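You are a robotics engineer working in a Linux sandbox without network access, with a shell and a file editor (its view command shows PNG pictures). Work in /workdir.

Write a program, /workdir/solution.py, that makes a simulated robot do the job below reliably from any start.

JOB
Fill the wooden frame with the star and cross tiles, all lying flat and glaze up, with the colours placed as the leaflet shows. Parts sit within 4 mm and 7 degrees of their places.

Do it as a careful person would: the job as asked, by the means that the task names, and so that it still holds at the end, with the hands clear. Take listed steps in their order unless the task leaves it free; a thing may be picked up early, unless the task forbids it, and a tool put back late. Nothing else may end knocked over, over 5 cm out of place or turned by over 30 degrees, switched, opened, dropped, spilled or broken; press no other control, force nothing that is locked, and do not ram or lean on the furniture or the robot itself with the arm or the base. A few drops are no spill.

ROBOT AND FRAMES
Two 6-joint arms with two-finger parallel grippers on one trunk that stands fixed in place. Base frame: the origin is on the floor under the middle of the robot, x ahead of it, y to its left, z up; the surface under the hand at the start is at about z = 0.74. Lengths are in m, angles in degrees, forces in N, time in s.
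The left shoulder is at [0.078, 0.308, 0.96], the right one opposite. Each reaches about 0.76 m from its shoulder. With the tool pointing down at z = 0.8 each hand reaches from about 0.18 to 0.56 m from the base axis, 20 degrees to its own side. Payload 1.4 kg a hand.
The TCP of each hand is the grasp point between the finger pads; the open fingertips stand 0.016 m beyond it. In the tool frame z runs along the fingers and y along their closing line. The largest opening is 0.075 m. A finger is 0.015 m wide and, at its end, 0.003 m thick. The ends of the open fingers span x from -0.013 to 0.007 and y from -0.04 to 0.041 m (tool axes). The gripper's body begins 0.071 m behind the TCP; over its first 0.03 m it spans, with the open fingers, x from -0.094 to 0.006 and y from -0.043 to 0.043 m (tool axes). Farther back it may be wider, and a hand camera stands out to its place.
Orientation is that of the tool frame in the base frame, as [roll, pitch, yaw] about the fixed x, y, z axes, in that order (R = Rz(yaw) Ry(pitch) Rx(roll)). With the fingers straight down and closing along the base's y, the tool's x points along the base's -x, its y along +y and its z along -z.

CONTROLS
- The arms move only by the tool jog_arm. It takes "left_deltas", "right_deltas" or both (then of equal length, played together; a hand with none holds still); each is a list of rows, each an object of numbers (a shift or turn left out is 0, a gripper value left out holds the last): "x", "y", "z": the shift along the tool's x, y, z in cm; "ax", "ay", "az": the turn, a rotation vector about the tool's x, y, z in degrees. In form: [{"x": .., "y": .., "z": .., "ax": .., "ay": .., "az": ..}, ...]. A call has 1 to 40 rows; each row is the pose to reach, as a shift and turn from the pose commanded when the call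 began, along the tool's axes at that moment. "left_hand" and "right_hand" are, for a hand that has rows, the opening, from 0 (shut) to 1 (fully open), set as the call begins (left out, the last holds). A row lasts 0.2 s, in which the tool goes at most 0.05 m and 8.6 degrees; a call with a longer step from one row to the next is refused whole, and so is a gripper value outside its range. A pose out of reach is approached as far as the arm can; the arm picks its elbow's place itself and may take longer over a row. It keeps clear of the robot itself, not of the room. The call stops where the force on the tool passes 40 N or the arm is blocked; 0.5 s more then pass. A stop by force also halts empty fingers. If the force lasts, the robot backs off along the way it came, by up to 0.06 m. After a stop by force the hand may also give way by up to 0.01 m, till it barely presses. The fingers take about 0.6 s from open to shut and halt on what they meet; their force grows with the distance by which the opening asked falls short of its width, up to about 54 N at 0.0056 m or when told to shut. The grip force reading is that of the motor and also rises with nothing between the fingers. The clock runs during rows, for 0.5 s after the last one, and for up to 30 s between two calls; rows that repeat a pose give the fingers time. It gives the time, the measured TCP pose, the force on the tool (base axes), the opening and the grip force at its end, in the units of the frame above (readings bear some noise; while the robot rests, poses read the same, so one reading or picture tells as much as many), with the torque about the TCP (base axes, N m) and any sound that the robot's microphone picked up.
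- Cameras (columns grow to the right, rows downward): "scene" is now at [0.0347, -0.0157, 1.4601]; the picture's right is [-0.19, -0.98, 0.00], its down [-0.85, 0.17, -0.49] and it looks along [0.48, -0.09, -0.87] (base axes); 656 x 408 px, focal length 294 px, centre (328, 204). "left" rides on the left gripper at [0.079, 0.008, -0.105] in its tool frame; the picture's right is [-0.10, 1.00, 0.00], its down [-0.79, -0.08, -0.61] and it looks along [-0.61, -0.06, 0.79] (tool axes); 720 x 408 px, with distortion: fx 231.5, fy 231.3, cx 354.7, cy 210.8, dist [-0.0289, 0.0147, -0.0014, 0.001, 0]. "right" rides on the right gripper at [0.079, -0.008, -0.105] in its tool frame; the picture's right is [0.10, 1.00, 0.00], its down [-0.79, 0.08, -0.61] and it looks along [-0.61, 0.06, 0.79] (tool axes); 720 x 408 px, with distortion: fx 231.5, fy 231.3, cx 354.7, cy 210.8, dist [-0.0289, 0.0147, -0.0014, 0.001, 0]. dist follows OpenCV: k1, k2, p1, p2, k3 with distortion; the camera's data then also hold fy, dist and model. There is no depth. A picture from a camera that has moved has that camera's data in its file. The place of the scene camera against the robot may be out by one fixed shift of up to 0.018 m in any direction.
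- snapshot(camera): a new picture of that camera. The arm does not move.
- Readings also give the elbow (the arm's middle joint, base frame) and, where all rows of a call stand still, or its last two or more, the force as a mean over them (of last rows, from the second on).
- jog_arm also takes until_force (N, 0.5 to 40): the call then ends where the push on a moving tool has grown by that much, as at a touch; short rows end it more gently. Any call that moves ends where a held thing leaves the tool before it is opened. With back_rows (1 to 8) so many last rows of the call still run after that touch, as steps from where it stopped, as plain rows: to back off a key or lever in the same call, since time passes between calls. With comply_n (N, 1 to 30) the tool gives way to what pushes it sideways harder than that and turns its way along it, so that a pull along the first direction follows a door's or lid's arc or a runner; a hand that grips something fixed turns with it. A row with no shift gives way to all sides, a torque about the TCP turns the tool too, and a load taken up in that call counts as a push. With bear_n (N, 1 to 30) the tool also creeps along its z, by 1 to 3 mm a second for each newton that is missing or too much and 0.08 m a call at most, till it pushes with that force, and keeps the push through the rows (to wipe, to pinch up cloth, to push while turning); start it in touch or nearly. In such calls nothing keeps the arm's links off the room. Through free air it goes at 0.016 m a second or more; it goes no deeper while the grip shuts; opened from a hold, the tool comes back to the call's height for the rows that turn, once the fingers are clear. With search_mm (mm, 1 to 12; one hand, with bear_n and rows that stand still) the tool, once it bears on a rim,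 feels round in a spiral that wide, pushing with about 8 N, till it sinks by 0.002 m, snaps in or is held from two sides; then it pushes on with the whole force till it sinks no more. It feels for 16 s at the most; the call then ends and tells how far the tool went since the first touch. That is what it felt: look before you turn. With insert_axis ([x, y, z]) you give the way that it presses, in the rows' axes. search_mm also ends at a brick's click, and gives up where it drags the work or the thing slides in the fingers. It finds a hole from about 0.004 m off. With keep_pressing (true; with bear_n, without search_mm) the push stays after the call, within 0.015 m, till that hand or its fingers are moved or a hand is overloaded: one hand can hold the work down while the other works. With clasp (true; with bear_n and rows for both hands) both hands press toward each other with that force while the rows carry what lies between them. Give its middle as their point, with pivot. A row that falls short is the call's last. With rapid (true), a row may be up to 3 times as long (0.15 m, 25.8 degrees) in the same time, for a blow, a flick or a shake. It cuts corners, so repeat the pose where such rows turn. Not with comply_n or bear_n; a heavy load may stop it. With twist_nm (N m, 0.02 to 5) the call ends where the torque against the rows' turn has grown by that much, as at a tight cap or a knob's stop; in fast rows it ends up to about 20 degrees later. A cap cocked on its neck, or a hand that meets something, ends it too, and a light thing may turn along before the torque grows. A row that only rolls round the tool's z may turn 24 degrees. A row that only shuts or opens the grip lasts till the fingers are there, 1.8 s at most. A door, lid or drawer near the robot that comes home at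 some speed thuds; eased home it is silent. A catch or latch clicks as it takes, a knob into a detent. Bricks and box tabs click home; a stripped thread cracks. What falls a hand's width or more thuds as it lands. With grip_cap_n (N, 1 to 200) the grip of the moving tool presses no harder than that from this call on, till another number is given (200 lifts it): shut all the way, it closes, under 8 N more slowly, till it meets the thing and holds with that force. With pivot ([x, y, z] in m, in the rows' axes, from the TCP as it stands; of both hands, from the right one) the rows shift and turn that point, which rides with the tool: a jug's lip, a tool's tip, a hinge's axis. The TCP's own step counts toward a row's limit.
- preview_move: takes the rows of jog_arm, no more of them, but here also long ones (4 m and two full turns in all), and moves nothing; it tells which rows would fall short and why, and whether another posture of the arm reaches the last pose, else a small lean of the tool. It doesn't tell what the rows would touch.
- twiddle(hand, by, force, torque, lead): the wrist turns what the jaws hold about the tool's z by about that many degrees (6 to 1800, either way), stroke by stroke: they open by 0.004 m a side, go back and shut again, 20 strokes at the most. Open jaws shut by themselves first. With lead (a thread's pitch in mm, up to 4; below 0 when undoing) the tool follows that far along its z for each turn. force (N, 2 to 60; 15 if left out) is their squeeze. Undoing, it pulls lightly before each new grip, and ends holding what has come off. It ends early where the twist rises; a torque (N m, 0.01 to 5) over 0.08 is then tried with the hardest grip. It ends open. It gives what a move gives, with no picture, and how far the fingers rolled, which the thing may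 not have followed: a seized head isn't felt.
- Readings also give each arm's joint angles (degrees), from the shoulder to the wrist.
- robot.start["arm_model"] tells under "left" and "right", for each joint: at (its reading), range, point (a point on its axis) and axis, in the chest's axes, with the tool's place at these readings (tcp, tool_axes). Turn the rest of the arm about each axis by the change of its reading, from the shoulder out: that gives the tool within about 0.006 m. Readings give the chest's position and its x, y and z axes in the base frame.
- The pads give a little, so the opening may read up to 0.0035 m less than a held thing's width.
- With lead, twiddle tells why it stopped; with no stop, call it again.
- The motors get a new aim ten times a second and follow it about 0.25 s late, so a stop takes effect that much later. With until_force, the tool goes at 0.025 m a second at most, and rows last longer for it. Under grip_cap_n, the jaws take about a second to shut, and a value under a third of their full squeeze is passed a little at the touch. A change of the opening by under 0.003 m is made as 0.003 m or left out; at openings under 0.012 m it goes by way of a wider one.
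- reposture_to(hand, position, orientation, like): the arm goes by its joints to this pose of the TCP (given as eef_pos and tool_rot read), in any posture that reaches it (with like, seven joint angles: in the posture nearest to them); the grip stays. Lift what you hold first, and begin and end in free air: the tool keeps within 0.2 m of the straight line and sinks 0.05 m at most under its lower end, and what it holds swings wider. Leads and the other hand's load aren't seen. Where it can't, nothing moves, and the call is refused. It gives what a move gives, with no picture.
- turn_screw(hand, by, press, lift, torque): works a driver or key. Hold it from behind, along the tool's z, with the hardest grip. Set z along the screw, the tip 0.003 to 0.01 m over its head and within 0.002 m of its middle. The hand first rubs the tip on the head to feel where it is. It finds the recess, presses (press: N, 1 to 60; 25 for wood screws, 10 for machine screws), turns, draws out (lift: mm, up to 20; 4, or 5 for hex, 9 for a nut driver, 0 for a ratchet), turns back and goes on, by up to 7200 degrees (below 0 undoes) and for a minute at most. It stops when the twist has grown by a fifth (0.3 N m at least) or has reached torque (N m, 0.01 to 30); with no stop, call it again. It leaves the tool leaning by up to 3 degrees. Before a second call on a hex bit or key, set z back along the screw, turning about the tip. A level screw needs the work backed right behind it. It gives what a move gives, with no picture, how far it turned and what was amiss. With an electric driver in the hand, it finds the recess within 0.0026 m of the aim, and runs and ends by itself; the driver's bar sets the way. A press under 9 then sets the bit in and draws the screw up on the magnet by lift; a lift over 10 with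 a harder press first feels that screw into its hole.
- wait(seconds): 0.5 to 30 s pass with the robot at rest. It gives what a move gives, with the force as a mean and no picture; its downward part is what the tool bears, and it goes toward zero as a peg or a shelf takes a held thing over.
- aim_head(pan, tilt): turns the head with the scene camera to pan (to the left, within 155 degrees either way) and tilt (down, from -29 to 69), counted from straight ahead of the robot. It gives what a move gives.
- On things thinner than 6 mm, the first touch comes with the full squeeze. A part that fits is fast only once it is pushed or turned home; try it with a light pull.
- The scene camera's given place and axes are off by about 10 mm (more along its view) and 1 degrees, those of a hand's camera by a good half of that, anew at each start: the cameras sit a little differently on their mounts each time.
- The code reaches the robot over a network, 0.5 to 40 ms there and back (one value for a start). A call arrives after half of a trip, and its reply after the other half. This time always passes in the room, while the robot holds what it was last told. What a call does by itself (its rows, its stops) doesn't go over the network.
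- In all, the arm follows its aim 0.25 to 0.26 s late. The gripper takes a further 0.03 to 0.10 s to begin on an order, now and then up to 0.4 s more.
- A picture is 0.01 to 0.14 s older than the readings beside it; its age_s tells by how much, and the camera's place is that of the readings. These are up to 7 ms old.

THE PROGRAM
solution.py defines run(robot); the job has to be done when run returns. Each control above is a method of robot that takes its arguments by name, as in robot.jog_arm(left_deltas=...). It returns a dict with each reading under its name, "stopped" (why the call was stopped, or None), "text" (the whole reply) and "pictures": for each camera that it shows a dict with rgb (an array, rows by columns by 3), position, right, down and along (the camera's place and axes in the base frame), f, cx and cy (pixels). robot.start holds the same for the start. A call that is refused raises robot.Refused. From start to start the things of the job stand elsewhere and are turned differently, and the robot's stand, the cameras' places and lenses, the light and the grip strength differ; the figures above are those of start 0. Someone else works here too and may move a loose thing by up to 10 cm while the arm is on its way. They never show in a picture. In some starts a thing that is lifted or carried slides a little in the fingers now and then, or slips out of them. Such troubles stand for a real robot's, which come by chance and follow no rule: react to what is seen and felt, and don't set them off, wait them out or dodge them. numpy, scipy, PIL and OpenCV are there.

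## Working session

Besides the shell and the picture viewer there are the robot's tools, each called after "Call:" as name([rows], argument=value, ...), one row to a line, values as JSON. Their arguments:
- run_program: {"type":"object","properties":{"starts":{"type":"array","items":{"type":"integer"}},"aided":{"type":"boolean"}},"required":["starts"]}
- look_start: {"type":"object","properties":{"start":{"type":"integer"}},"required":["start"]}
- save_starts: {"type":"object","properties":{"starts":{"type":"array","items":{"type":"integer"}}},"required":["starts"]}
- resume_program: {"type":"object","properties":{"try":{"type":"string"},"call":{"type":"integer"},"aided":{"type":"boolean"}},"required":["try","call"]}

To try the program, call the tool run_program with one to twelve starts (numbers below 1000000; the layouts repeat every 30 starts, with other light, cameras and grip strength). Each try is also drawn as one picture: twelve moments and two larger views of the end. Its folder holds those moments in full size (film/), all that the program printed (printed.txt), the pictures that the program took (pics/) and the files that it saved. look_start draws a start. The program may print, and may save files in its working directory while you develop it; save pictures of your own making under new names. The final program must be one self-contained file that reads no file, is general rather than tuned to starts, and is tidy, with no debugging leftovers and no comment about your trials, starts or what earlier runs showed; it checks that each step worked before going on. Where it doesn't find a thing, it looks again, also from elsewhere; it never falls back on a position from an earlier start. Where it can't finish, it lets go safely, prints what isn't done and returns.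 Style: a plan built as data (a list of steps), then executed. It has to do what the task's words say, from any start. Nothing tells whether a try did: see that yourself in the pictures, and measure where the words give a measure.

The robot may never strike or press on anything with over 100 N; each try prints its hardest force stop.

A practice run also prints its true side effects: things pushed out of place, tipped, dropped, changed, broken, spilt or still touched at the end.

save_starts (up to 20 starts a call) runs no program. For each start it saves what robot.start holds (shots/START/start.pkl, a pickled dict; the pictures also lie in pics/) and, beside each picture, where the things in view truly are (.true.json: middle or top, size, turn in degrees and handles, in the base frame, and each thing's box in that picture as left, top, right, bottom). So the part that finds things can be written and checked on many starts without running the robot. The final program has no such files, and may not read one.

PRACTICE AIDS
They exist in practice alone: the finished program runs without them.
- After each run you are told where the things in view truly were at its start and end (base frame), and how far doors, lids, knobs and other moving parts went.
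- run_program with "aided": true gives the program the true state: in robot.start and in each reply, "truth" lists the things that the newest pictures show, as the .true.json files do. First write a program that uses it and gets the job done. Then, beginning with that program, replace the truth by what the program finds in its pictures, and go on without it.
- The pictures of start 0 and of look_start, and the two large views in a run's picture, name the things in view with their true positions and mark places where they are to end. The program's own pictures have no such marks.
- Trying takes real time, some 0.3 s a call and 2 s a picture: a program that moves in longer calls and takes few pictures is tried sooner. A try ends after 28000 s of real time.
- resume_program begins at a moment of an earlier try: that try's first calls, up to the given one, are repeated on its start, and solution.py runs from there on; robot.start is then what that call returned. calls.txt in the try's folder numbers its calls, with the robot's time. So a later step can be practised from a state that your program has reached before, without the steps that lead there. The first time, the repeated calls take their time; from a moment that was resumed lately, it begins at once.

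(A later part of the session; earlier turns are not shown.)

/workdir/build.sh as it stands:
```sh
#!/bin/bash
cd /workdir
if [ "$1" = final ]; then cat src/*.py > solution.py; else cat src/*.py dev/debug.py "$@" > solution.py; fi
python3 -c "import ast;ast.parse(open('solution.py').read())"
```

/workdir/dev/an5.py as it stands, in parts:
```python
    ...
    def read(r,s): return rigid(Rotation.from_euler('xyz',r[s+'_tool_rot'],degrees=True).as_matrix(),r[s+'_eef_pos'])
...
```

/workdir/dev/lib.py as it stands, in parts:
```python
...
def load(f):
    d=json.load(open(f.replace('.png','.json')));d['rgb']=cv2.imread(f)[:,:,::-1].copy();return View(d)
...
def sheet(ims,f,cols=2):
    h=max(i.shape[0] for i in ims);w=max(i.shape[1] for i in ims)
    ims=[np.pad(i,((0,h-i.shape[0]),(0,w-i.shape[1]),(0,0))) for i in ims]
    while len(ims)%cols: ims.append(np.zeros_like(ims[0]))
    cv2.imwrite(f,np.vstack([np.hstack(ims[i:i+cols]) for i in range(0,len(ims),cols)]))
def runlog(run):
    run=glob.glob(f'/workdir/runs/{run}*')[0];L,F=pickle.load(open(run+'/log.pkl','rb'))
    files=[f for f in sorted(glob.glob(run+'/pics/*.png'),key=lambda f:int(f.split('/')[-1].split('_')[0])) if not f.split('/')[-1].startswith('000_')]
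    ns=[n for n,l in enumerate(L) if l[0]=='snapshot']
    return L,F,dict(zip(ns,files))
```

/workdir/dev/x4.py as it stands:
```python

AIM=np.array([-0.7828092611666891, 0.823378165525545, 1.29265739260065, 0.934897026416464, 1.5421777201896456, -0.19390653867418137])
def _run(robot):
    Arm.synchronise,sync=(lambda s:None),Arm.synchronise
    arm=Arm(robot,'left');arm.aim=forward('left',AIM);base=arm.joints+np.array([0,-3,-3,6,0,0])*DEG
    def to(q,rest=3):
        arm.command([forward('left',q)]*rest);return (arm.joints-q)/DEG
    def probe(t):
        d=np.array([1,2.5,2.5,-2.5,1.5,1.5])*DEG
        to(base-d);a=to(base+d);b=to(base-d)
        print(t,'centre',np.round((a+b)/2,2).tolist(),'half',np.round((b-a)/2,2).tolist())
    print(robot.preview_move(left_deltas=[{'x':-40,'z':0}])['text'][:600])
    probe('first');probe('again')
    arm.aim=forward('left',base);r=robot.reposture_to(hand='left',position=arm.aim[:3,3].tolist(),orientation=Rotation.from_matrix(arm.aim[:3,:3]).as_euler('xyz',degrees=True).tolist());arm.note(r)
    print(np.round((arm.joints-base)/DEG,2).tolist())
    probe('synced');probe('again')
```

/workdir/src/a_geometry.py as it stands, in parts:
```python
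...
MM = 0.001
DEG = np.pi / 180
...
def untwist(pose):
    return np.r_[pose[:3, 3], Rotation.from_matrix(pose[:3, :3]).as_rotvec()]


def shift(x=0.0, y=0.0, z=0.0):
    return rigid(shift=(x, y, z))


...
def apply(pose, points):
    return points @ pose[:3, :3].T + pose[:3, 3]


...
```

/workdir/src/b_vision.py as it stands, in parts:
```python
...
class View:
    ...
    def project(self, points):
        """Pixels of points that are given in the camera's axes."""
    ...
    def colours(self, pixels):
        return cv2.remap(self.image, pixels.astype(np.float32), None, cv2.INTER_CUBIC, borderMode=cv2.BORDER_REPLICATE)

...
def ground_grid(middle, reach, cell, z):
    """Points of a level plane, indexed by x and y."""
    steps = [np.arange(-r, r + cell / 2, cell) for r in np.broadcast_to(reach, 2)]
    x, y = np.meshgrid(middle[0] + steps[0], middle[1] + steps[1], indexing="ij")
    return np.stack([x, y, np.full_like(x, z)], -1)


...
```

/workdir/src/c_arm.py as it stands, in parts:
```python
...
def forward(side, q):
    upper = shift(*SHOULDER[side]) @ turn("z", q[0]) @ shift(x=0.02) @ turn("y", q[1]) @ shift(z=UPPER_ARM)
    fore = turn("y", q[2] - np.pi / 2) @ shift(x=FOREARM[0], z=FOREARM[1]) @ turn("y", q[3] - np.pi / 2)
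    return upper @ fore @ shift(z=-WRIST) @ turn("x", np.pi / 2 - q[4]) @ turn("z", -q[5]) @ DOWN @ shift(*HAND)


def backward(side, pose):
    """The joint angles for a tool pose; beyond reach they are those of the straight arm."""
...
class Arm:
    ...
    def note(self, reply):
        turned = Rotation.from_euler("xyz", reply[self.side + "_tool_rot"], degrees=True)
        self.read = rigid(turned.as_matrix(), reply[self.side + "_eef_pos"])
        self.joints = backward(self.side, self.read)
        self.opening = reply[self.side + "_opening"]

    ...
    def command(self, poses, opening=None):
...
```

Call:
resume_program(try="014_start1", call=265)

```text
start 1: the program ran to its end; ended at 312 s after 14 calls; force stops 0; side effects: star tile4 is still touched; picture: runs/015_start1/film.png
truly, at the start (base frame, m): tile frame middle [0.453, -0.017, 0.757], turned -104.0 degrees; blue star tile middle [0.386, 0.251, 0.754], turned -92.0 degrees; yellow star tile middle [0.475, 0.335, 0.754], turned -66.0 degrees; cross tile middle [0.569, 0.285, 0.754], turned -72.0 degrees; yellow star tile middle [0.39, 0.339, 0.754], turned -53.0 degrees; white star tile middle [0.471, 0.247, 0.754], turned -40.0 degrees; white star tile middle [0.478, 0.424, 0.754], turned -79.0 degrees; blue star tile middle [0.393, 0.427, 0.754], turned -27.0 degrees; half cross tile middle [0.408, -0.218, 0.754], turned -85.0 degrees; cross tile middle [0.572, -0.262, 0.754], turned -100.0 degrees; half cross tile middle [0.408, -0.399, 0.754], turned -98.0 degrees; half cross tile middle [0.407, -0.304, 0.754], turned -20.0 degrees; half cross tile middle [0.459, -0.395, 0.754], turned 85.0 degrees; half cross tile middle [0.469, -0.311, 0.754], turned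 100.0 degrees; half cross tile middle [0.474, -0.226, 0.754], turned 175.0 degrees; right tile tray middle [0.53, -0.308, 0.747], turned -90.0 degrees
truly, at the end (base frame, m): tile frame middle [0.334, 0.0, 0.757], turned -98.0 degrees; blue star tile middle [0.386, 0.251, 0.754], turned -92.0 degrees; yellow star tile middle [0.374, 0.058, 0.766], turned -98.0 degrees; cross tile middle [0.569, 0.285, 0.754], turned -72.0 degrees; yellow star tile middle [0.39, 0.339, 0.754], turned -53.0 degrees; white star tile middle [0.366, -0.01, 0.839], turned -53.0 degrees; white star tile middle [0.478, 0.424, 0.754], turned -79.0 degrees; blue star tile middle [0.393, 0.427, 0.754], turned -27.0 degrees; half cross tile middle [0.408, -0.218, 0.754], turned -85.0 degrees; cross tile middle [0.572, -0.262, 0.754], turned -100.0 degrees; half cross tile middle [0.377, -0.039, 0.766], turned 81.0 degrees; half cross tile middle [0.384, 0.022, 0.766], turned 82.0 degrees; half cross tile middle [0.459, -0.395, 0.754], turned 85.0 degrees; half cross tile middle [0.343, 0.082, 0.771], turned 172.0 degrees; half cross tile middle [0.474, -0.226, 0.754], turned 175.0 degrees; yellow t-shirt middle [0.351, -0.609, 0.773], its own corners (two of the hem, then the upper outer ends) [[0.287, -0.604, 0.741], [0.325, -0.614, 0.741], [0.376, -0.702, 0.741], [0.301, -0.53, 0.741]], the middle of its top edge [0.448, -0.625, 0.741], 22% lying open
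left hand would fall short: row 1 (row 1: the arm can't take that pose from this posture; short by 0.333 m and 0.0 degrees; no clear posture reaches the last pose from here)
first centre [0.02, 0.65, -0.99, 0.41, -0.49, -0.38] half [0.46, 1.32, 0.17, -0.27, 0.71, 0.67]
again centre [0.33, 1.1, -1.7, 0.75, -0.42, -0.27] half [0.49, 1.3, 0.71, -0.93, 0.94, 0.71]
[-0.04, -0.1, -0.54, 1.11, -0.66, -0.65]
synced centre [0.13, 0.34, 0.03, 0.14, 0.03, 0.03] half [0.22, 1.14, 0.35, -0.56, 0.86, 0.53]
again centre [-0.29, -0.1, 1.05, -0.5, -0.1, -0.24] half [0.3, 1.21, 0.47, -0.52, 0.79, 0.46]
```

```bash
cd /workdir; python3 - <<'E'
t=open('dev/x4.py').read()
t=t[:t.index('    def to(q')]+'''
    import re
    def sync():
        arm.aim=forward('left',base);arm.note(robot.reposture_to(hand='left',position=arm.aim[:3,3].tolist(),orientation=Rotation.from_matrix(arm.aim[:3,:3]).as_euler('xyz',degrees=True).tolist()))
    def to(q,rest=3): arm.command([forward('left',q)]*rest)
    def out(t):
        far=shift(.25*np.cos(base[0]),.25*np.sin(base[0]),0)@forward('left',base);m=untwist(inv(arm.aim)@far)*np.repeat([100,1/DEG],3)
        x=robot.preview_move(left_deltas=[dict(zip(("x", "y", "z", "ax", "ay", "az"), m.tolist()))])['text']
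        print(t,re.findall('short by ([0-9.]+) m and ([0-9.]+)',x),np.round((arm.joints-backward('left',arm.aim))/DEG,1).tolist())
    sync();out('sync')
    for k in range(3): to(base);out('noop')
    d=np.array([1,2.5,2.5,-2.5,1.5,1.5])*DEG
    for k in range(4): to(base-d);out('-');to(base+d);out('+')
    sync();out('sync')
    for k in range(3): to(base-d,8);out('-long');to(base+d,8);out('+long')
'''
open('dev/x4.py','w').write(t)
E
./build.sh dev/x4.py
```

```text
(no output)
```

Call:
resume_program(try="014_start1", call=265)

```text
start 1: the program ran to its end; ended at 325 s after 38 calls; force stops 0; side effects: star tile4 is still touched; picture: runs/016_start1/film.png
truly, at the start (base frame, m): tile frame middle [0.453, -0.017, 0.757], turned -104.0 degrees; blue star tile middle [0.386, 0.251, 0.754], turned -92.0 degrees; yellow star tile middle [0.475, 0.335, 0.754], turned -66.0 degrees; cross tile middle [0.569, 0.285, 0.754], turned -72.0 degrees; yellow star tile middle [0.39, 0.339, 0.754], turned -53.0 degrees; white star tile middle [0.471, 0.247, 0.754], turned -40.0 degrees; white star tile middle [0.478, 0.424, 0.754], turned -79.0 degrees; blue star tile middle [0.393, 0.427, 0.754], turned -27.0 degrees; half cross tile middle [0.408, -0.218, 0.754], turned -85.0 degrees; cross tile middle [0.572, -0.262, 0.754], turned -100.0 degrees; half cross tile middle [0.408, -0.399, 0.754], turned -98.0 degrees; half cross tile middle [0.407, -0.304, 0.754], turned -20.0 degrees; half cross tile middle [0.459, -0.395, 0.754], turned 85.0 degrees; half cross tile middle [0.469, -0.311, 0.754], turned 100.0 degrees; half cross tile middle [0.474, -0.226, 0.754], turned 175.0 degrees; right tile tray middle [0.53, -0.308, 0.747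], turned -90.0 degrees
truly, at the end (base frame, m): tile frame middle [0.334, 0.0, 0.757], turned -98.0 degrees; yellow star tile middle [0.374, 0.058, 0.766], turned -98.0 degrees; white star tile middle [0.366, 0.003, 0.804], turned -54.0 degrees; blue star tile middle [0.393, 0.427, 0.754], turned -27.0 degrees; half cross tile middle [0.408, -0.218, 0.754], turned -85.0 degrees; cross tile middle [0.572, -0.262, 0.754], turned -100.0 degrees; half cross tile middle [0.377, -0.039, 0.766], turned 81.0 degrees; half cross tile middle [0.384, 0.022, 0.766], turned 82.0 degrees; half cross tile middle [0.459, -0.395, 0.754], turned 85.0 degrees; half cross tile middle [0.343, 0.082, 0.771], turned 172.0 degrees; half cross tile middle [0.474, -0.226, 0.754], turned 175.0 degrees; yellow t-shirt middle [0.351, -0.609, 0.773], its own corners (two of the hem, then the upper outer ends) [[0.287, -0.604, 0.741], [0.325, -0.614, 0.741], [0.376, -0.702, 0.741], [0.301, -0.53, 0.741]], the middle of its top edge [0.448, -0.625, 0.741], 22% lying open; right tile tray middle [0.53, -0.308, 0.747], turned -90.0 degrees; left tile tray middle [0.523, 0.333, 0.747], turned -92.0 degrees
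sync [('0.191', '0.0')] [0.1, 1.9, 1.6, -2.2, -0.0, -0.0]
noop [('0.191', '0.0')] [0.1, 1.7, 1.2, -0.9, -0.1, -0.0]
noop [('0.191', '0.0')] [0.1, 1.6, 1.3, -1.0, -0.1, -0.0]
noop [('0.191', '0.0')] [0.1, 1.6, 1.3, -0.9, -0.1, -0.0]
- [('0.19', '3.0')] [0.1, 2.4, -0.3, -0.2, 0.7, 0.4]
+ [('0.195', '2.0')] [-0.3, -0.9, -0.7, 0.7, -0.7, -0.7]
- [('0.19', '3.0')] [0.5, 2.1, 0.3, -0.6, 0.8, 0.8]
+ [('0.195', '2.0')] [-0.1, -1.2, 0.5, -0.0, -0.7, -0.3]
- [('0.189', '3.0')] [0.5, 1.7, 0.4, -0.7, 0.8, 1.0]
+ [('0.196', '2.0')] [-0.3, -0.7, -0.8, 0.7, -0.8, -0.6]
- [('0.19', '3.0')] [0.0, 1.5, 0.4, -0.4, 0.6, 0.4]
+ [('0.194', '2.0')] [-0.5, -1.7, 1.2, -0.3, -0.8, -0.8]
sync [('0.191', '0.0')] [0.2, 0.9, 0.6, -1.0, 0.4, 0.6]
-long [('0.189', '3.0')] [0.3, 1.6, 1.2, -0.9, 0.7, 0.5]
+long [('0.195', '2.0')] [-0.3, -1.6, 0.3, 0.3, -0.8, -0.6]
-long [('0.191', '3.0')] [0.3, 2.7, -0.7, 0.0, 0.7, 0.6]
+long [('0.196', '2.0')] [0.1, -0.8, -0.6, 0.5, -0.7, -0.3]
-long [('0.189', '3.0')] [0.6, 1.3, 1.3, -1.0, 0.9, 0.8]
+long [('0.195', '2.0')] [-0.2, -0.6, -0.7, 0.7, -0.6, -0.3]
```

```bash
cd /workdir; python3 - <<'E'
t=open('dev/x4.py').read()
t=t[:t.index('    def out(t)')]+'''
    sync();d=np.array([1,-1,-1,1,1,1])*DEG;q=base.copy()
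    def out(t): print(t,' '.join('%5.2f'%v for v in (backward('left',arm.aim)-arm.joints)/DEG))
    q=q+3*d;to(q);out('a')
    for k in range(10): q=q+.3*d;to(q);out('.3')
    for k in range(3): arm.note(robot.wait(seconds=10));out('w')
    for k in range(3): to(q,30);out('still')
    for k in range(8): q=q+1*d;to(q);out('1.')
    q=q-4*d;to(q);out('back')
    for k in range(6): arm.command([forward('left',q-2*d*min(1,i/10)) for i in range(1,13)]);q=q-2*d;out('slow2')
'''
open('dev/x4.py','w').write(t)
E
./build.sh dev/x4.py
```

```text
(no output)
```

Call:
resume_program(try="014_start1", call=265)

```text
start 1: the program ran to its end; ended at 388 s after 33 calls; force stops 0; side effects: star tile4 is still touched; picture: runs/017_start1/film.png
truly, at the start (base frame, m): tile frame middle [0.453, -0.017, 0.757], turned -104.0 degrees; blue star tile middle [0.386, 0.251, 0.754], turned -92.0 degrees; yellow star tile middle [0.475, 0.335, 0.754], turned -66.0 degrees; cross tile middle [0.569, 0.285, 0.754], turned -72.0 degrees; yellow star tile middle [0.39, 0.339, 0.754], turned -53.0 degrees; white star tile middle [0.471, 0.247, 0.754], turned -40.0 degrees; white star tile middle [0.478, 0.424, 0.754], turned -79.0 degrees; blue star tile middle [0.393, 0.427, 0.754], turned -27.0 degrees; half cross tile middle [0.408, -0.218, 0.754], turned -85.0 degrees; cross tile middle [0.572, -0.262, 0.754], turned -100.0 degrees; half cross tile middle [0.408, -0.399, 0.754], turned -98.0 degrees; half cross tile middle [0.407, -0.304, 0.754], turned -20.0 degrees; half cross tile middle [0.459, -0.395, 0.754], turned 85.0 degrees; half cross tile middle [0.469, -0.311, 0.754], turned 100.0 degrees; half cross tile middle [0.474, -0.226, 0.754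], turned 175.0 degrees; right tile tray middle [0.53, -0.308, 0.747], turned -90.0 degrees
truly, at the end (base frame, m): tile frame middle [0.334, 0.0, 0.757], turned -98.0 degrees; yellow star tile middle [0.374, 0.058, 0.766], turned -98.0 degrees; white star tile middle [0.361, -0.007, 0.811], turned -53.0 degrees; blue star tile middle [0.393, 0.427, 0.754], turned -27.0 degrees; half cross tile middle [0.408, -0.218, 0.754], turned -85.0 degrees; cross tile middle [0.572, -0.262, 0.754], turned -100.0 degrees; half cross tile middle [0.377, -0.039, 0.766], turned 81.0 degrees; half cross tile middle [0.384, 0.022, 0.766], turned 82.0 degrees; half cross tile middle [0.459, -0.395, 0.754], turned 85.0 degrees; half cross tile middle [0.343, 0.082, 0.771], turned 172.0 degrees; half cross tile middle [0.474, -0.226, 0.754], turned 175.0 degrees; yellow t-shirt middle [0.351, -0.609, 0.773], its own corners (two of the hem, then the upper outer ends) [[0.287, -0.604, 0.741], [0.325, -0.614, 0.741], [0.376, -0.702, 0.741], [0.301, -0.53, 0.741]], the middle of its top edge [0.448, -0.625, 0.741], 22% lying open; right tile tray middle [0.53, -0.308, 0.747], turned -90.0 degrees; left tile tray middle [0.523, 0.333, 0.747], turned -92.0 degrees
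a -0.01 -1.24 -1.36  1.42  1.00  0.46
.3  0.25 -1.50 -1.67  1.47  0.82  0.43
.3  0.42 -1.86 -1.33  0.67  1.14  0.61
.3  0.50 -2.03 -1.26  0.83  1.05  0.49
.3  0.37 -1.72 -0.75  0.50  0.72  0.44
.3  0.48 -1.93 -0.63  0.49  1.03  0.56
.3  0.19 -2.04 -0.74  0.68  0.75  0.67
.3  0.44 -1.94 -0.92  0.66  1.03  0.62
.3  0.30 -2.17 -0.97  0.48  0.64  0.28
.3  0.59 -1.41 -1.37  0.74  0.96  0.66
.3  0.45 -1.70 -1.55  0.83  0.68  0.43
w  0.34 -1.62 -1.28  0.79  0.61  0.41
w  0.31 -1.50 -1.10  0.70  0.64  0.48
w  0.23 -1.48 -0.87  0.65  0.56  0.40
still  0.21 -1.37 -0.81  0.59  0.56  0.38
still  0.22 -1.37 -0.68  0.55  0.58  0.38
still  0.19 -1.23 -0.76  0.59  0.58  0.36
1.  0.28 -2.15 -0.88  0.54  0.85  0.46
1.  0.20 -1.67 -0.92  0.50  0.80  0.38
1.  0.23 -2.30 -0.34  0.01  0.87  0.42
1.  0.31 -1.55 -1.17  0.83  0.98  0.49
1.  0.21 -2.45  0.03 -0.05  0.92  0.61
1.  0.25 -2.18 -0.66  0.35  0.92  0.66
1.  0.42 -1.57 -1.58  0.87  1.11  0.36
1.  0.41 -1.42 -1.34  0.72  1.17  0.57
back -0.37  0.50  0.72 -1.07 -0.61 -1.07
slow2 -0.36  1.21  0.42 -0.63 -0.49 -0.60
slow2 -0.37  0.78  0.38 -0.80 -0.68 -0.51
slow2 -0.54  0.83  0.44 -0.59 -0.77 -0.69
slow2 -0.64  0.86  0.51 -0.68 -0.92 -0.87
slow2 -0.54  1.27  0.35 -0.40 -0.85 -0.96
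slow2 -0.60  0.94  0.57 -0.45 -0.79 -0.68
```

```bash
cd /workdir; python3 - <<'E'
t=open('dev/x4.py').read()
t=t[:t.index('    sync();d=')]+'''
    def rep(q):
        arm.aim=forward('left',q);r=robot.reposture_to(hand='left',position=arm.aim[:3,3].tolist(),orientation=Rotation.from_matrix(arm.aim[:3,:3]).as_euler('xyz',degrees=True).tolist());arm.note(r);return r
    def ramp(q,n,rest=2):
        a=backward('left',arm.aim);arm.command([forward('left',a+(q-a)*min(1,i/n)) for i in range(1,n+rest+1)])
    sync();d=np.array([1,2.5,2.5,-2.5,1.5,1.5])*DEG
    def lag(): return (backward('left',arm.aim)-arm.joints)/DEG
    def cyc(t,f,n=6):
        X=[]
        for k in range(n): f(base-d);a=lag();f(base+d);X.append(np.r_[a,lag()])
        X=np.array(X);print(t,'mean',np.round(X.mean(0),2).tolist(),'sd',np.round(X.std(0),2).tolist(),'j3',np.round(X[:,[2,8]].ravel(),1).tolist(),_last['clock'])
    cyc('ramp20',lambda q:ramp(q,20));sync()
    cyc('ramp6',lambda q:ramp(q,6));sync()
    cyc('rep',rep)
'''
open('dev/x4.py','w').write(t)
E
./build.sh dev/x4.py
```

```text
(no output)
```

Call:
resume_program(try="014_start1", call=265)

```text
start 1: the program ran to its end; ended at 392 s after 39 calls; force stops 0; side effects: star tile4 is still touched; picture: runs/018_start1/film.png
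truly, at the start (base frame, m): tile frame middle [0.453, -0.017, 0.757], turned -104.0 degrees; blue star tile middle [0.386, 0.251, 0.754], turned -92.0 degrees; yellow star tile middle [0.475, 0.335, 0.754], turned -66.0 degrees; cross tile middle [0.569, 0.285, 0.754], turned -72.0 degrees; yellow star tile middle [0.39, 0.339, 0.754], turned -53.0 degrees; white star tile middle [0.471, 0.247, 0.754], turned -40.0 degrees; white star tile middle [0.478, 0.424, 0.754], turned -79.0 degrees; blue star tile middle [0.393, 0.427, 0.754], turned -27.0 degrees; half cross tile middle [0.408, -0.218, 0.754], turned -85.0 degrees; cross tile middle [0.572, -0.262, 0.754], turned -100.0 degrees; half cross tile middle [0.408, -0.399, 0.754], turned -98.0 degrees; half cross tile middle [0.407, -0.304, 0.754], turned -20.0 degrees; half cross tile middle [0.459, -0.395, 0.754], turned 85.0 degrees; half cross tile middle [0.469, -0.311, 0.754], turned 100.0 degrees; half cross tile middle [0.474, -0.226, 0.754], turned 175.0 degrees; right tile tray middle [0.53, -0.308, 0.747], turned -90.0 degrees
truly, at the end (base frame, m): tile frame middle [0.334, 0.0, 0.757], turned -98.0 degrees; yellow star tile middle [0.374, 0.058, 0.766], turned -98.0 degrees; white star tile middle [0.364, 0.003, 0.808], turned -53.0 degrees; blue star tile middle [0.393, 0.427, 0.754], turned -27.0 degrees; half cross tile middle [0.408, -0.218, 0.754], turned -85.0 degrees; cross tile middle [0.572, -0.262, 0.754], turned -100.0 degrees; half cross tile middle [0.377, -0.039, 0.766], turned 81.0 degrees; half cross tile middle [0.384, 0.022, 0.766], turned 82.0 degrees; half cross tile middle [0.459, -0.395, 0.754], turned 85.0 degrees; half cross tile middle [0.343, 0.082, 0.771], turned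 172.0 degrees; half cross tile middle [0.474, -0.226, 0.754], turned 175.0 degrees; yellow t-shirt middle [0.351, -0.609, 0.773], its own corners (two of the hem, then the upper outer ends) [[0.287, -0.604, 0.741], [0.325, -0.614, 0.741], [0.376, -0.702, 0.741], [0.301, -0.53, 0.741]], the middle of its top edge [0.448, -0.625, 0.741], 22% lying open; right tile tray middle [0.53, -0.308, 0.747], turned -90.0 degrees; left tile tray middle [0.523, 0.333, 0.747], turned -92.0 degrees
ramp20 mean [-0.41, -1.96, -0.88, 0.54, -0.78, -0.68, 0.4, 1.14, 0.37, -0.46, 0.73, 0.53] sd [0.09, 0.21, 0.32, 0.2, 0.07, 0.1, 0.05, 0.11, 0.24, 0.12, 0.16, 0.12] j3 [-1.1, 0.5, -0.8, 0.3, -0.6, 0.6, -0.8, 0.7, -0.6, -0.0, -1.5, 0.2] 355.3
ramp6 mean [-0.38, -1.83, -0.94, 0.71, -0.72, -0.55, 0.45, 1.03, 0.45, -0.51, 0.76, 0.73] sd [0.09, 0.28, 0.44, 0.19, 0.07, 0.16, 0.05, 0.27, 0.55, 0.25, 0.1, 0.14] j3 [-1.2, 0.5, -1.5, -0.6, -0.8, 0.8, -1.4, 0.8, -0.3, 1.1, -0.5, 0.1] 381.8
rep mean [-0.49, -2.23, -1.34, 1.61, -1.06, -1.03, 0.5, 1.25, 0.65, -1.36, 1.15, 1.1] sd [0.06, 0.06, 0.11, 0.16, 0.09, 0.15, 0.07, 0.08, 0.21, 0.11, 0.12, 0.07] j3 [-1.2, 0.9, -1.5, 0.5, -1.5, 0.4, -1.3, 0.4, -1.3, 0.7, -1.3, 0.9] 392.0
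```

```bash
cd /workdir; python3 - <<'E'
t=open('dev/x4.py').read()
t=t[:t.index("    cyc('ramp20'")]+'''
    def tail(q):
        a=backward('left',arm.aim);arm.command([forward('left',a+(q-a)*s) for s in [.35,.7]+list(np.linspace(.7,1,21)[1:])+[1,1]])
    def rep2(q): rep(q);arm.note(robot.wait(seconds=.5))
    def mixed(q):
        a=backward('left',arm.aim);rep(a+(q-a)*.7);ramp(q,8)
    cyc('tail',tail,7);sync()
    cyc('rep+wait',rep2,4)
    cyc('rep+ramp8',mixed,6)
    print(rep(base)['text'][:300])
'''
open('dev/x4.py','w').write(t)
E
./build.sh dev/x4.py
```

```text
(no output)
```

Call:
resume_program(try="014_start1", call=265)

```text
start 1: the program ran to its end; ended at 426 s after 57 calls; force stops 0; side effects: star tile4 is still touched; picture: runs/019_start1/film.png
truly, at the start (base frame, m): tile frame middle [0.453, -0.017, 0.757], turned -104.0 degrees; blue star tile middle [0.386, 0.251, 0.754], turned -92.0 degrees; yellow star tile middle [0.475, 0.335, 0.754], turned -66.0 degrees; cross tile middle [0.569, 0.285, 0.754], turned -72.0 degrees; yellow star tile middle [0.39, 0.339, 0.754], turned -53.0 degrees; white star tile middle [0.471, 0.247, 0.754], turned -40.0 degrees; white star tile middle [0.478, 0.424, 0.754], turned -79.0 degrees; blue star tile middle [0.393, 0.427, 0.754], turned -27.0 degrees; half cross tile middle [0.408, -0.218, 0.754], turned -85.0 degrees; cross tile middle [0.572, -0.262, 0.754], turned -100.0 degrees; half cross tile middle [0.408, -0.399, 0.754], turned -98.0 degrees; half cross tile middle [0.407, -0.304, 0.754], turned -20.0 degrees; half cross tile middle [0.459, -0.395, 0.754], turned 85.0 degrees; half cross tile middle [0.469, -0.311, 0.754], turned 100.0 degrees; half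 cross tile middle [0.474, -0.226, 0.754], turned 175.0 degrees; right tile tray middle [0.53, -0.308, 0.747], turned -90.0 degrees
truly, at the end (base frame, m): tile frame middle [0.334, 0.0, 0.757], turned -98.0 degrees; yellow star tile middle [0.374, 0.058, 0.766], turned -98.0 degrees; white star tile middle [0.366, 0.0, 0.812], turned -53.0 degrees; blue star tile middle [0.393, 0.427, 0.754], turned -27.0 degrees; half cross tile middle [0.408, -0.218, 0.754], turned -85.0 degrees; cross tile middle [0.572, -0.262, 0.754], turned -100.0 degrees; half cross tile middle [0.377, -0.039, 0.766], turned 81.0 degrees; half cross tile middle [0.384, 0.022, 0.766], turned 82.0 degrees; half cross tile middle [0.459, -0.395, 0.754], turned 85.0 degrees; half cross tile middle [0.343, 0.082, 0.771], turned 172.0 degrees; half cross tile middle [0.474, -0.226, 0.754], turned 175.0 degrees; yellow t-shirt middle [0.351, -0.609, 0.773], its own corners (two of the hem, then the upper outer ends) [[0.287, -0.604, 0.741], [0.325, -0.614, 0.741], [0.376, -0.702, 0.741], [0.301, -0.53, 0.741]], the middle of its top edge [0.448, -0.625, 0.741], 22% lying open; right tile tray middle [0.53, -0.308, 0.747], turned -90.0 degrees; left tile tray middle [0.523, 0.333, 0.747], turned -92.0 degrees
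tail mean [-0.42, -2.03, -0.6, 0.36, -0.75, -0.64, 0.45, 1.23, 0.07, -0.19, 0.76, 0.51] sd [0.11, 0.12, 0.12, 0.09, 0.13, 0.17, 0.08, 0.11, 0.26, 0.2, 0.13, 0.08] j3 [-0.7, -0.3, -0.7, 0.1, -0.5, 0.6, -0.7, 0.1, -0.7, -0.1, -0.4, -0.0, -0.6, 0.1] 370.8
rep+wait mean [-0.28, -1.45, -0.88, 0.75, -0.74, -0.57, 0.26, 0.7, 0.26, -0.56, 0.79, 0.67] sd [0.05, 0.24, 0.25, 0.2, 0.12, 0.04, 0.04, 0.16, 0.27, 0.23, 0.14, 0.1] j3 [-0.8, -0.1, -1.0, 0.7, -1.2, 0.3, -0.5, 0.2] 386.1
rep+ramp8 mean [-0.47, -1.98, -0.89, 0.5, -0.77, -0.55, 0.49, 1.25, 0.33, -0.44, 0.79, 0.69] sd [0.08, 0.27, 0.26, 0.17, 0.13, 0.14, 0.05, 0.07, 0.2, 0.14, 0.1, 0.11] j3 [-1.0, 0.1, -0.6, 0.1, -1.1, 0.6, -1.3, 0.4, -0.7, 0.5, -0.7, 0.2] 425.7
clock: 426.5
left_eef_pos: [0.3665, 0.0005, 0.8327]
left_tool_rot: [178.2, 2.5, 146.9]
left_ft_force: [-1.3, 0.5, -1.6]
left_ft_torque: [-0.01, 0.02, -0.01]
left_opening: 0.053
left_grasp_force: 47.3
left_joint angles: [44.1, 48.5, 0.0, 69.1, 60.2, 92.3, 11.0]
left_elbow: [0.2161, 0.1489, 1.1349]
ri
```

```bash
cd /workdir; tail -qn1 runs/01[4-9]*/notes.txt; ls -la --time-style=full-iso runs/019_start1 | head -12; cat dev/an8.py | head -5; ls shots/0 shots/0/pics; python3 -c "
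import json;d=json.load(open('shots/0/pics/000_scene.true.json'));print(str(d)[:1500])"
```

```text
END real time 354 clock 328.6 calls 304
END real time 16 clock 311.5 calls 14
END real time 28 clock 325.0 calls 38
END real time 83 clock 387.7 calls 33
END real time 108 clock 392.0 calls 39
END real time 120 clock 426.5 calls 57
total 1524
drwxr-xr-x  3 agent agent    4096 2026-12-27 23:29:57.447077047 +0000 .
drwxr-xr-x 20 agent agent    4096 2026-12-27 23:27:34.079071807 +0000 ..
-rw-r--r--  1 agent agent    6485 1970-01-01 00:00:00.000000000 +0000 calls.txt
drwxr-xr-x  2 agent agent    4096 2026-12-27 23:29:57.419077046 +0000 film
-rw-r--r--  1 agent agent 1316978 1970-01-01 00:00:00.000000000 +0000 film.png
-rw-r--r--  1 agent agent  145807 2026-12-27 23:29:35.387070456 +0000 log.pkl
-rw-r--r--  1 agent agent      39 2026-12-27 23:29:35.383076241 +0000 notes.txt
-rw-r--r--  1 agent agent    1018 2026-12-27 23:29:35.383076241 +0000 printed.txt
-rw-r--r--  1 agent agent   64469 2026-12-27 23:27:34.085892896 +0000 solution.py
import sys
exec(open('/workdir/dev/an5.py').read().split("if __name__")[0])
np.set_printoptions(precision=2,suppress=True,linewidth=200,floatmode='fixed',sign=' ')
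run='011_start23';L,F=pickle.load(open(f'runs/{run}/log.pkl','rb'))
S_=[s for s in steps(run) if s['n']>34]
shots/0:
pics
start.pkl

shots/0/pics:
000_left.json
000_left.png
000_left.true.json
000_right.json
000_right.png
000_right.true.json
000_scene.json
000_scene.png
000_scene.true.json
{'time_s': 0.0, 'things': [{'name': 'tile frame', 'centre': [0.462, -0.073, 0.757], 'size': [0.229, 0.165, 0.035], 'yaw': -75.0, 'tilt': 0, 'foot_top_z': [0.74, 0.775], 'box': [272, 151, 373, 232]}, {'name': 'blue star tile', 'centre': [0.384, 0.134, 0.754], 'size': [0.063, 0.063, 0.017], 'yaw': -91.0, 'tilt': 0, 'foot_top_z': [0.746, 0.763], 'box': [236, 216, 261, 240]}, {'name': 'yellow star tile', 'centre': [0.47, 0.22, 0.754], 'size': [0.063, 0.063, 0.017], 'yaw': -65.0, 'tilt': 0, 'foot_top_z': [0.746, 0.763], 'box': [203, 194, 226, 216]}, {'name': 'cross tile', 'centre': [0.565, 0.172, 0.754], 'size': [0.063, 0.063, 0.017], 'yaw': -71.0, 'tilt': 0, 'foot_top_z': [0.746, 0.763], 'box': [220, 164, 242, 182]}, {'name': 'yellow star tile', 'centre': [0.385, 0.222, 0.754], 'size': [0.063, 0.063, 0.017], 'yaw': -52.0, 'tilt': 0, 'foot_top_z': [0.746, 0.763], 'box': [201, 222, 227, 246]}, {'name': 'white star tile', 'centre': [0.469, 0.132, 0.754], 'size': [0.063, 0.063, 0.017], 'yaw': -39.0, 'tilt': 0, 'foot_top_z': [0.746, 0.763], 'box': [235, 189, 259, 210]}, {'name': 'white star tile', 'centre': [0.472, 0.309, 0.754], 'size': [0.063, 0.063, 0.017], 'yaw': -78.0, 'tilt': 0, 'foot_top_z': [0.746, 0.763], 'box': [168, 199, 194, 221]}, {'name': 'blue star tile', 'centre': [0.387, 0.31, 0.754], 'size': [0.063, 0.063, 0.017], 'yaw': -26.0, 'tilt': 0, 'foot_top_z': [0.746, 0.763], 'box': [166, 227, 192, 251]}, {'name': 'half cross tile', 'centre': [0.396, -0.322, 0.754], 'size': 
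```

```bash
cd /workdir; rm -f dev/a.png; python3 - <<'E'
import json,cv2,glob,numpy as np
ims=[]
for s in (0,7):
    d=json.load(open(f'shots/{s}/pics/000_scene.true.json'))
    for t in d['things']:
        if 'leaf' in t['name']:
            b=t['box'];im=cv2.imread(f'shots/{s}/pics/000_scene.png')[max(b[1]-3,0):b[3]+3,b[0]-3:b[2]+3];ims.append(cv2.resize(im,(420,360),interpolation=cv2.INTER_CUBIC));print(t)
cv2.imwrite('dev/a.png',np.hstack(ims))
E
ls *.png dev/*.png 2>/dev/null
```

```text
dev/b.png
dev/m0.png
dev/m1.png
dev/m2.pngTraceback (most recent call last):
  File "<stdin>", line 8, in <module>
    return _nx.concatenate(arrs, 1, dtype=dtype, casting=casting)
           ~~~~~~~~~~~~~~~^^^^^^^^^^^^^^^^^^^^^^^^^^^^^^^^^^^^^^^
ValueError: need at least one array to concatenate
```

View /workdir/dev/a.png

```text
The path /workdir/dev/a.png does not exist. Please provide a valid path.
```

```bash
cd /workdir; ls runs/014_start1/pics | head -30 | tr '\n' ' '; python3 - <<'E'
import json,cv2,glob,numpy as np
print({t['name'] for s in range(30) for f in glob.glob(f'shots/{s}/pics/*.true.json') for t in json.load(open(f))['things']})
a=cv2.imread('shots/0/pics/000_scene.png');b=cv2.imread(sorted(glob.glob('runs/014_start1/pics/*scene.png'))[-1])
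cv2.imwrite('dev/a.png',np.hstack([cv2.resize(i[0:260,180:480],None,fx=2.4,fy=2.4,interpolation=cv2.INTER_CUBIC) for i in (a,b)]))
E
```

```text
000_left.json 000_left.png 000_right.json 000_right.png 000_scene.json 000_scene.png 007_scene.json 007_scene.png 011_left.json 011_left.png 013_left.json 013_left.png 015_left.json 015_left.png 020_right.json 020_right.png 023_right.json 023_right.png 025_right.json 025_right.png 029_scene.json 029_scene.png 032_right.json 032_right.png 034_right.json 034_right.png 036_right.json 036_right.png 037_right.json 037_right.png {'yellow t-shirt', 'cross tile', 'tile frame', 'blue star tile', 'yellow star tile', 'half cross tile', 'left tile tray', 'right tile tray', 'white star tile'}
```

View /workdir/dev/a.png

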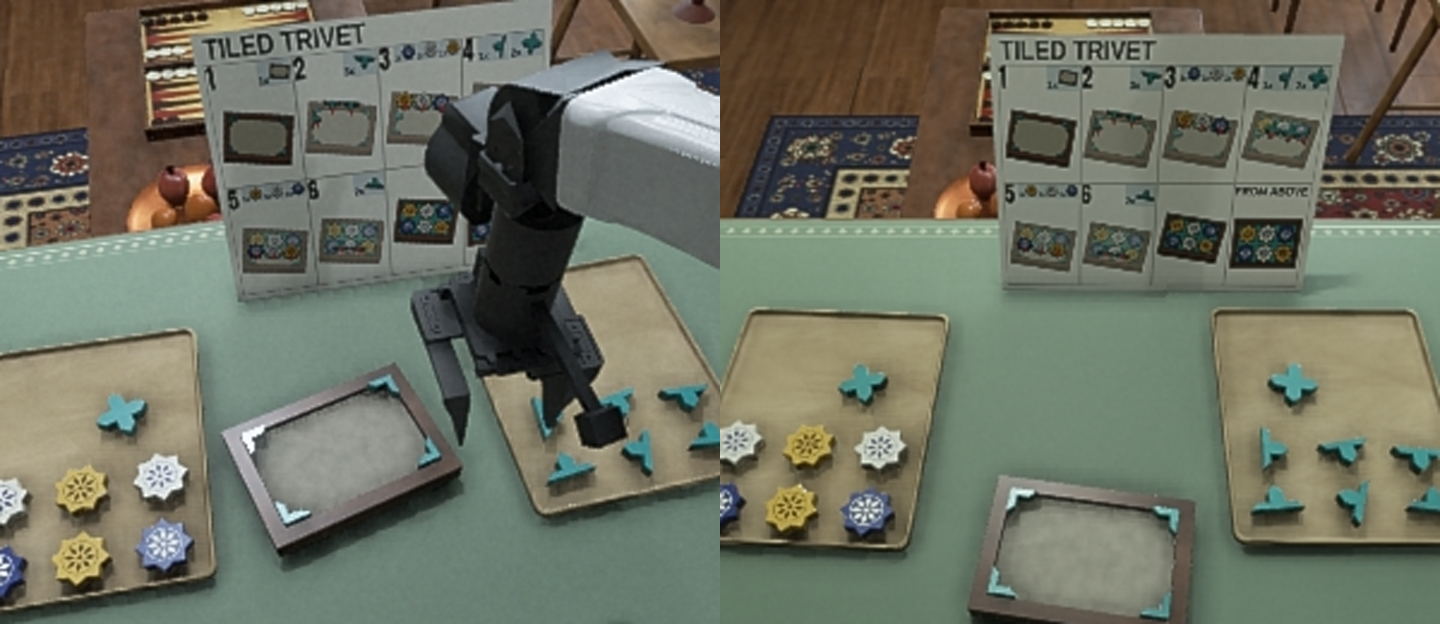

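```bash
cd /workdir; rm -f dev/a.png; cat > dev/t12.py <<'E'
exec(open('/workdir/dev/lib.py').read())
L,F,P=runlog('014');ims=[];acc={}
g=ground_grid((0,0),.034,.15*MM,0)
for f in F:
    if f['kind'] in('tile','laid') and f['tile'][0]=='star':
        v=load(P[f['n']]);px=v.project(apply(f['pose'],g));im=v.colours(px)
        acc.setdefault(f['tile'][1],[]).append((f['n'],im))
for c,l in acc.items():
    print(c,[n for n,_ in l]);ims.append(l[1][1]);m=np.median([np.rot90(x if k<4 else x[::-1],k) for _,x in l for k in range(8)],0);ims.append(m)
sheet([np.clip(i[:,:,::-1]*1.3,0,255).astype(np.uint8) for i in ims],'dev/a.png',2)
m=ims[-1].mean(2).astype(np.float32);c=(len(m)-1)/2
for ang in (0,11,22.5,45):
    r=np.arange(0,25,1.);print(ang,cv2.remap(m,np.float32(c+np.c_[r*np.cos(ang*DEG),r*np.sin(ang*DEG)]/.15)[None],None,1)[0].round().astype(int))
E
python3 dev/t12.py
```

```text
yellow [210, 212, 213, 215, 217, 236]
white [240, 242, 243, 245, 247]
0 [ 25  26  38  88  97  89  70  49  35  30  30  29  29  31  39  55  72  94  90  89 107 108 108 109 110]
11 [ 25  26  38  87  99  94  88  81  71  61  51  52  69  92 103 106 105 103  90  88 102 107 106 108 109]
22.5 [ 25  26  40  84 101 105 103 104 105 105 105 104 105 106 105 106 106 106  88  87 100 106 106 106 101]
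45 [ 25  27  44  79  99  84  65  44  34  30  29  29  29  31  41  52  73  92  84  88 101 110 108 109 107]
```

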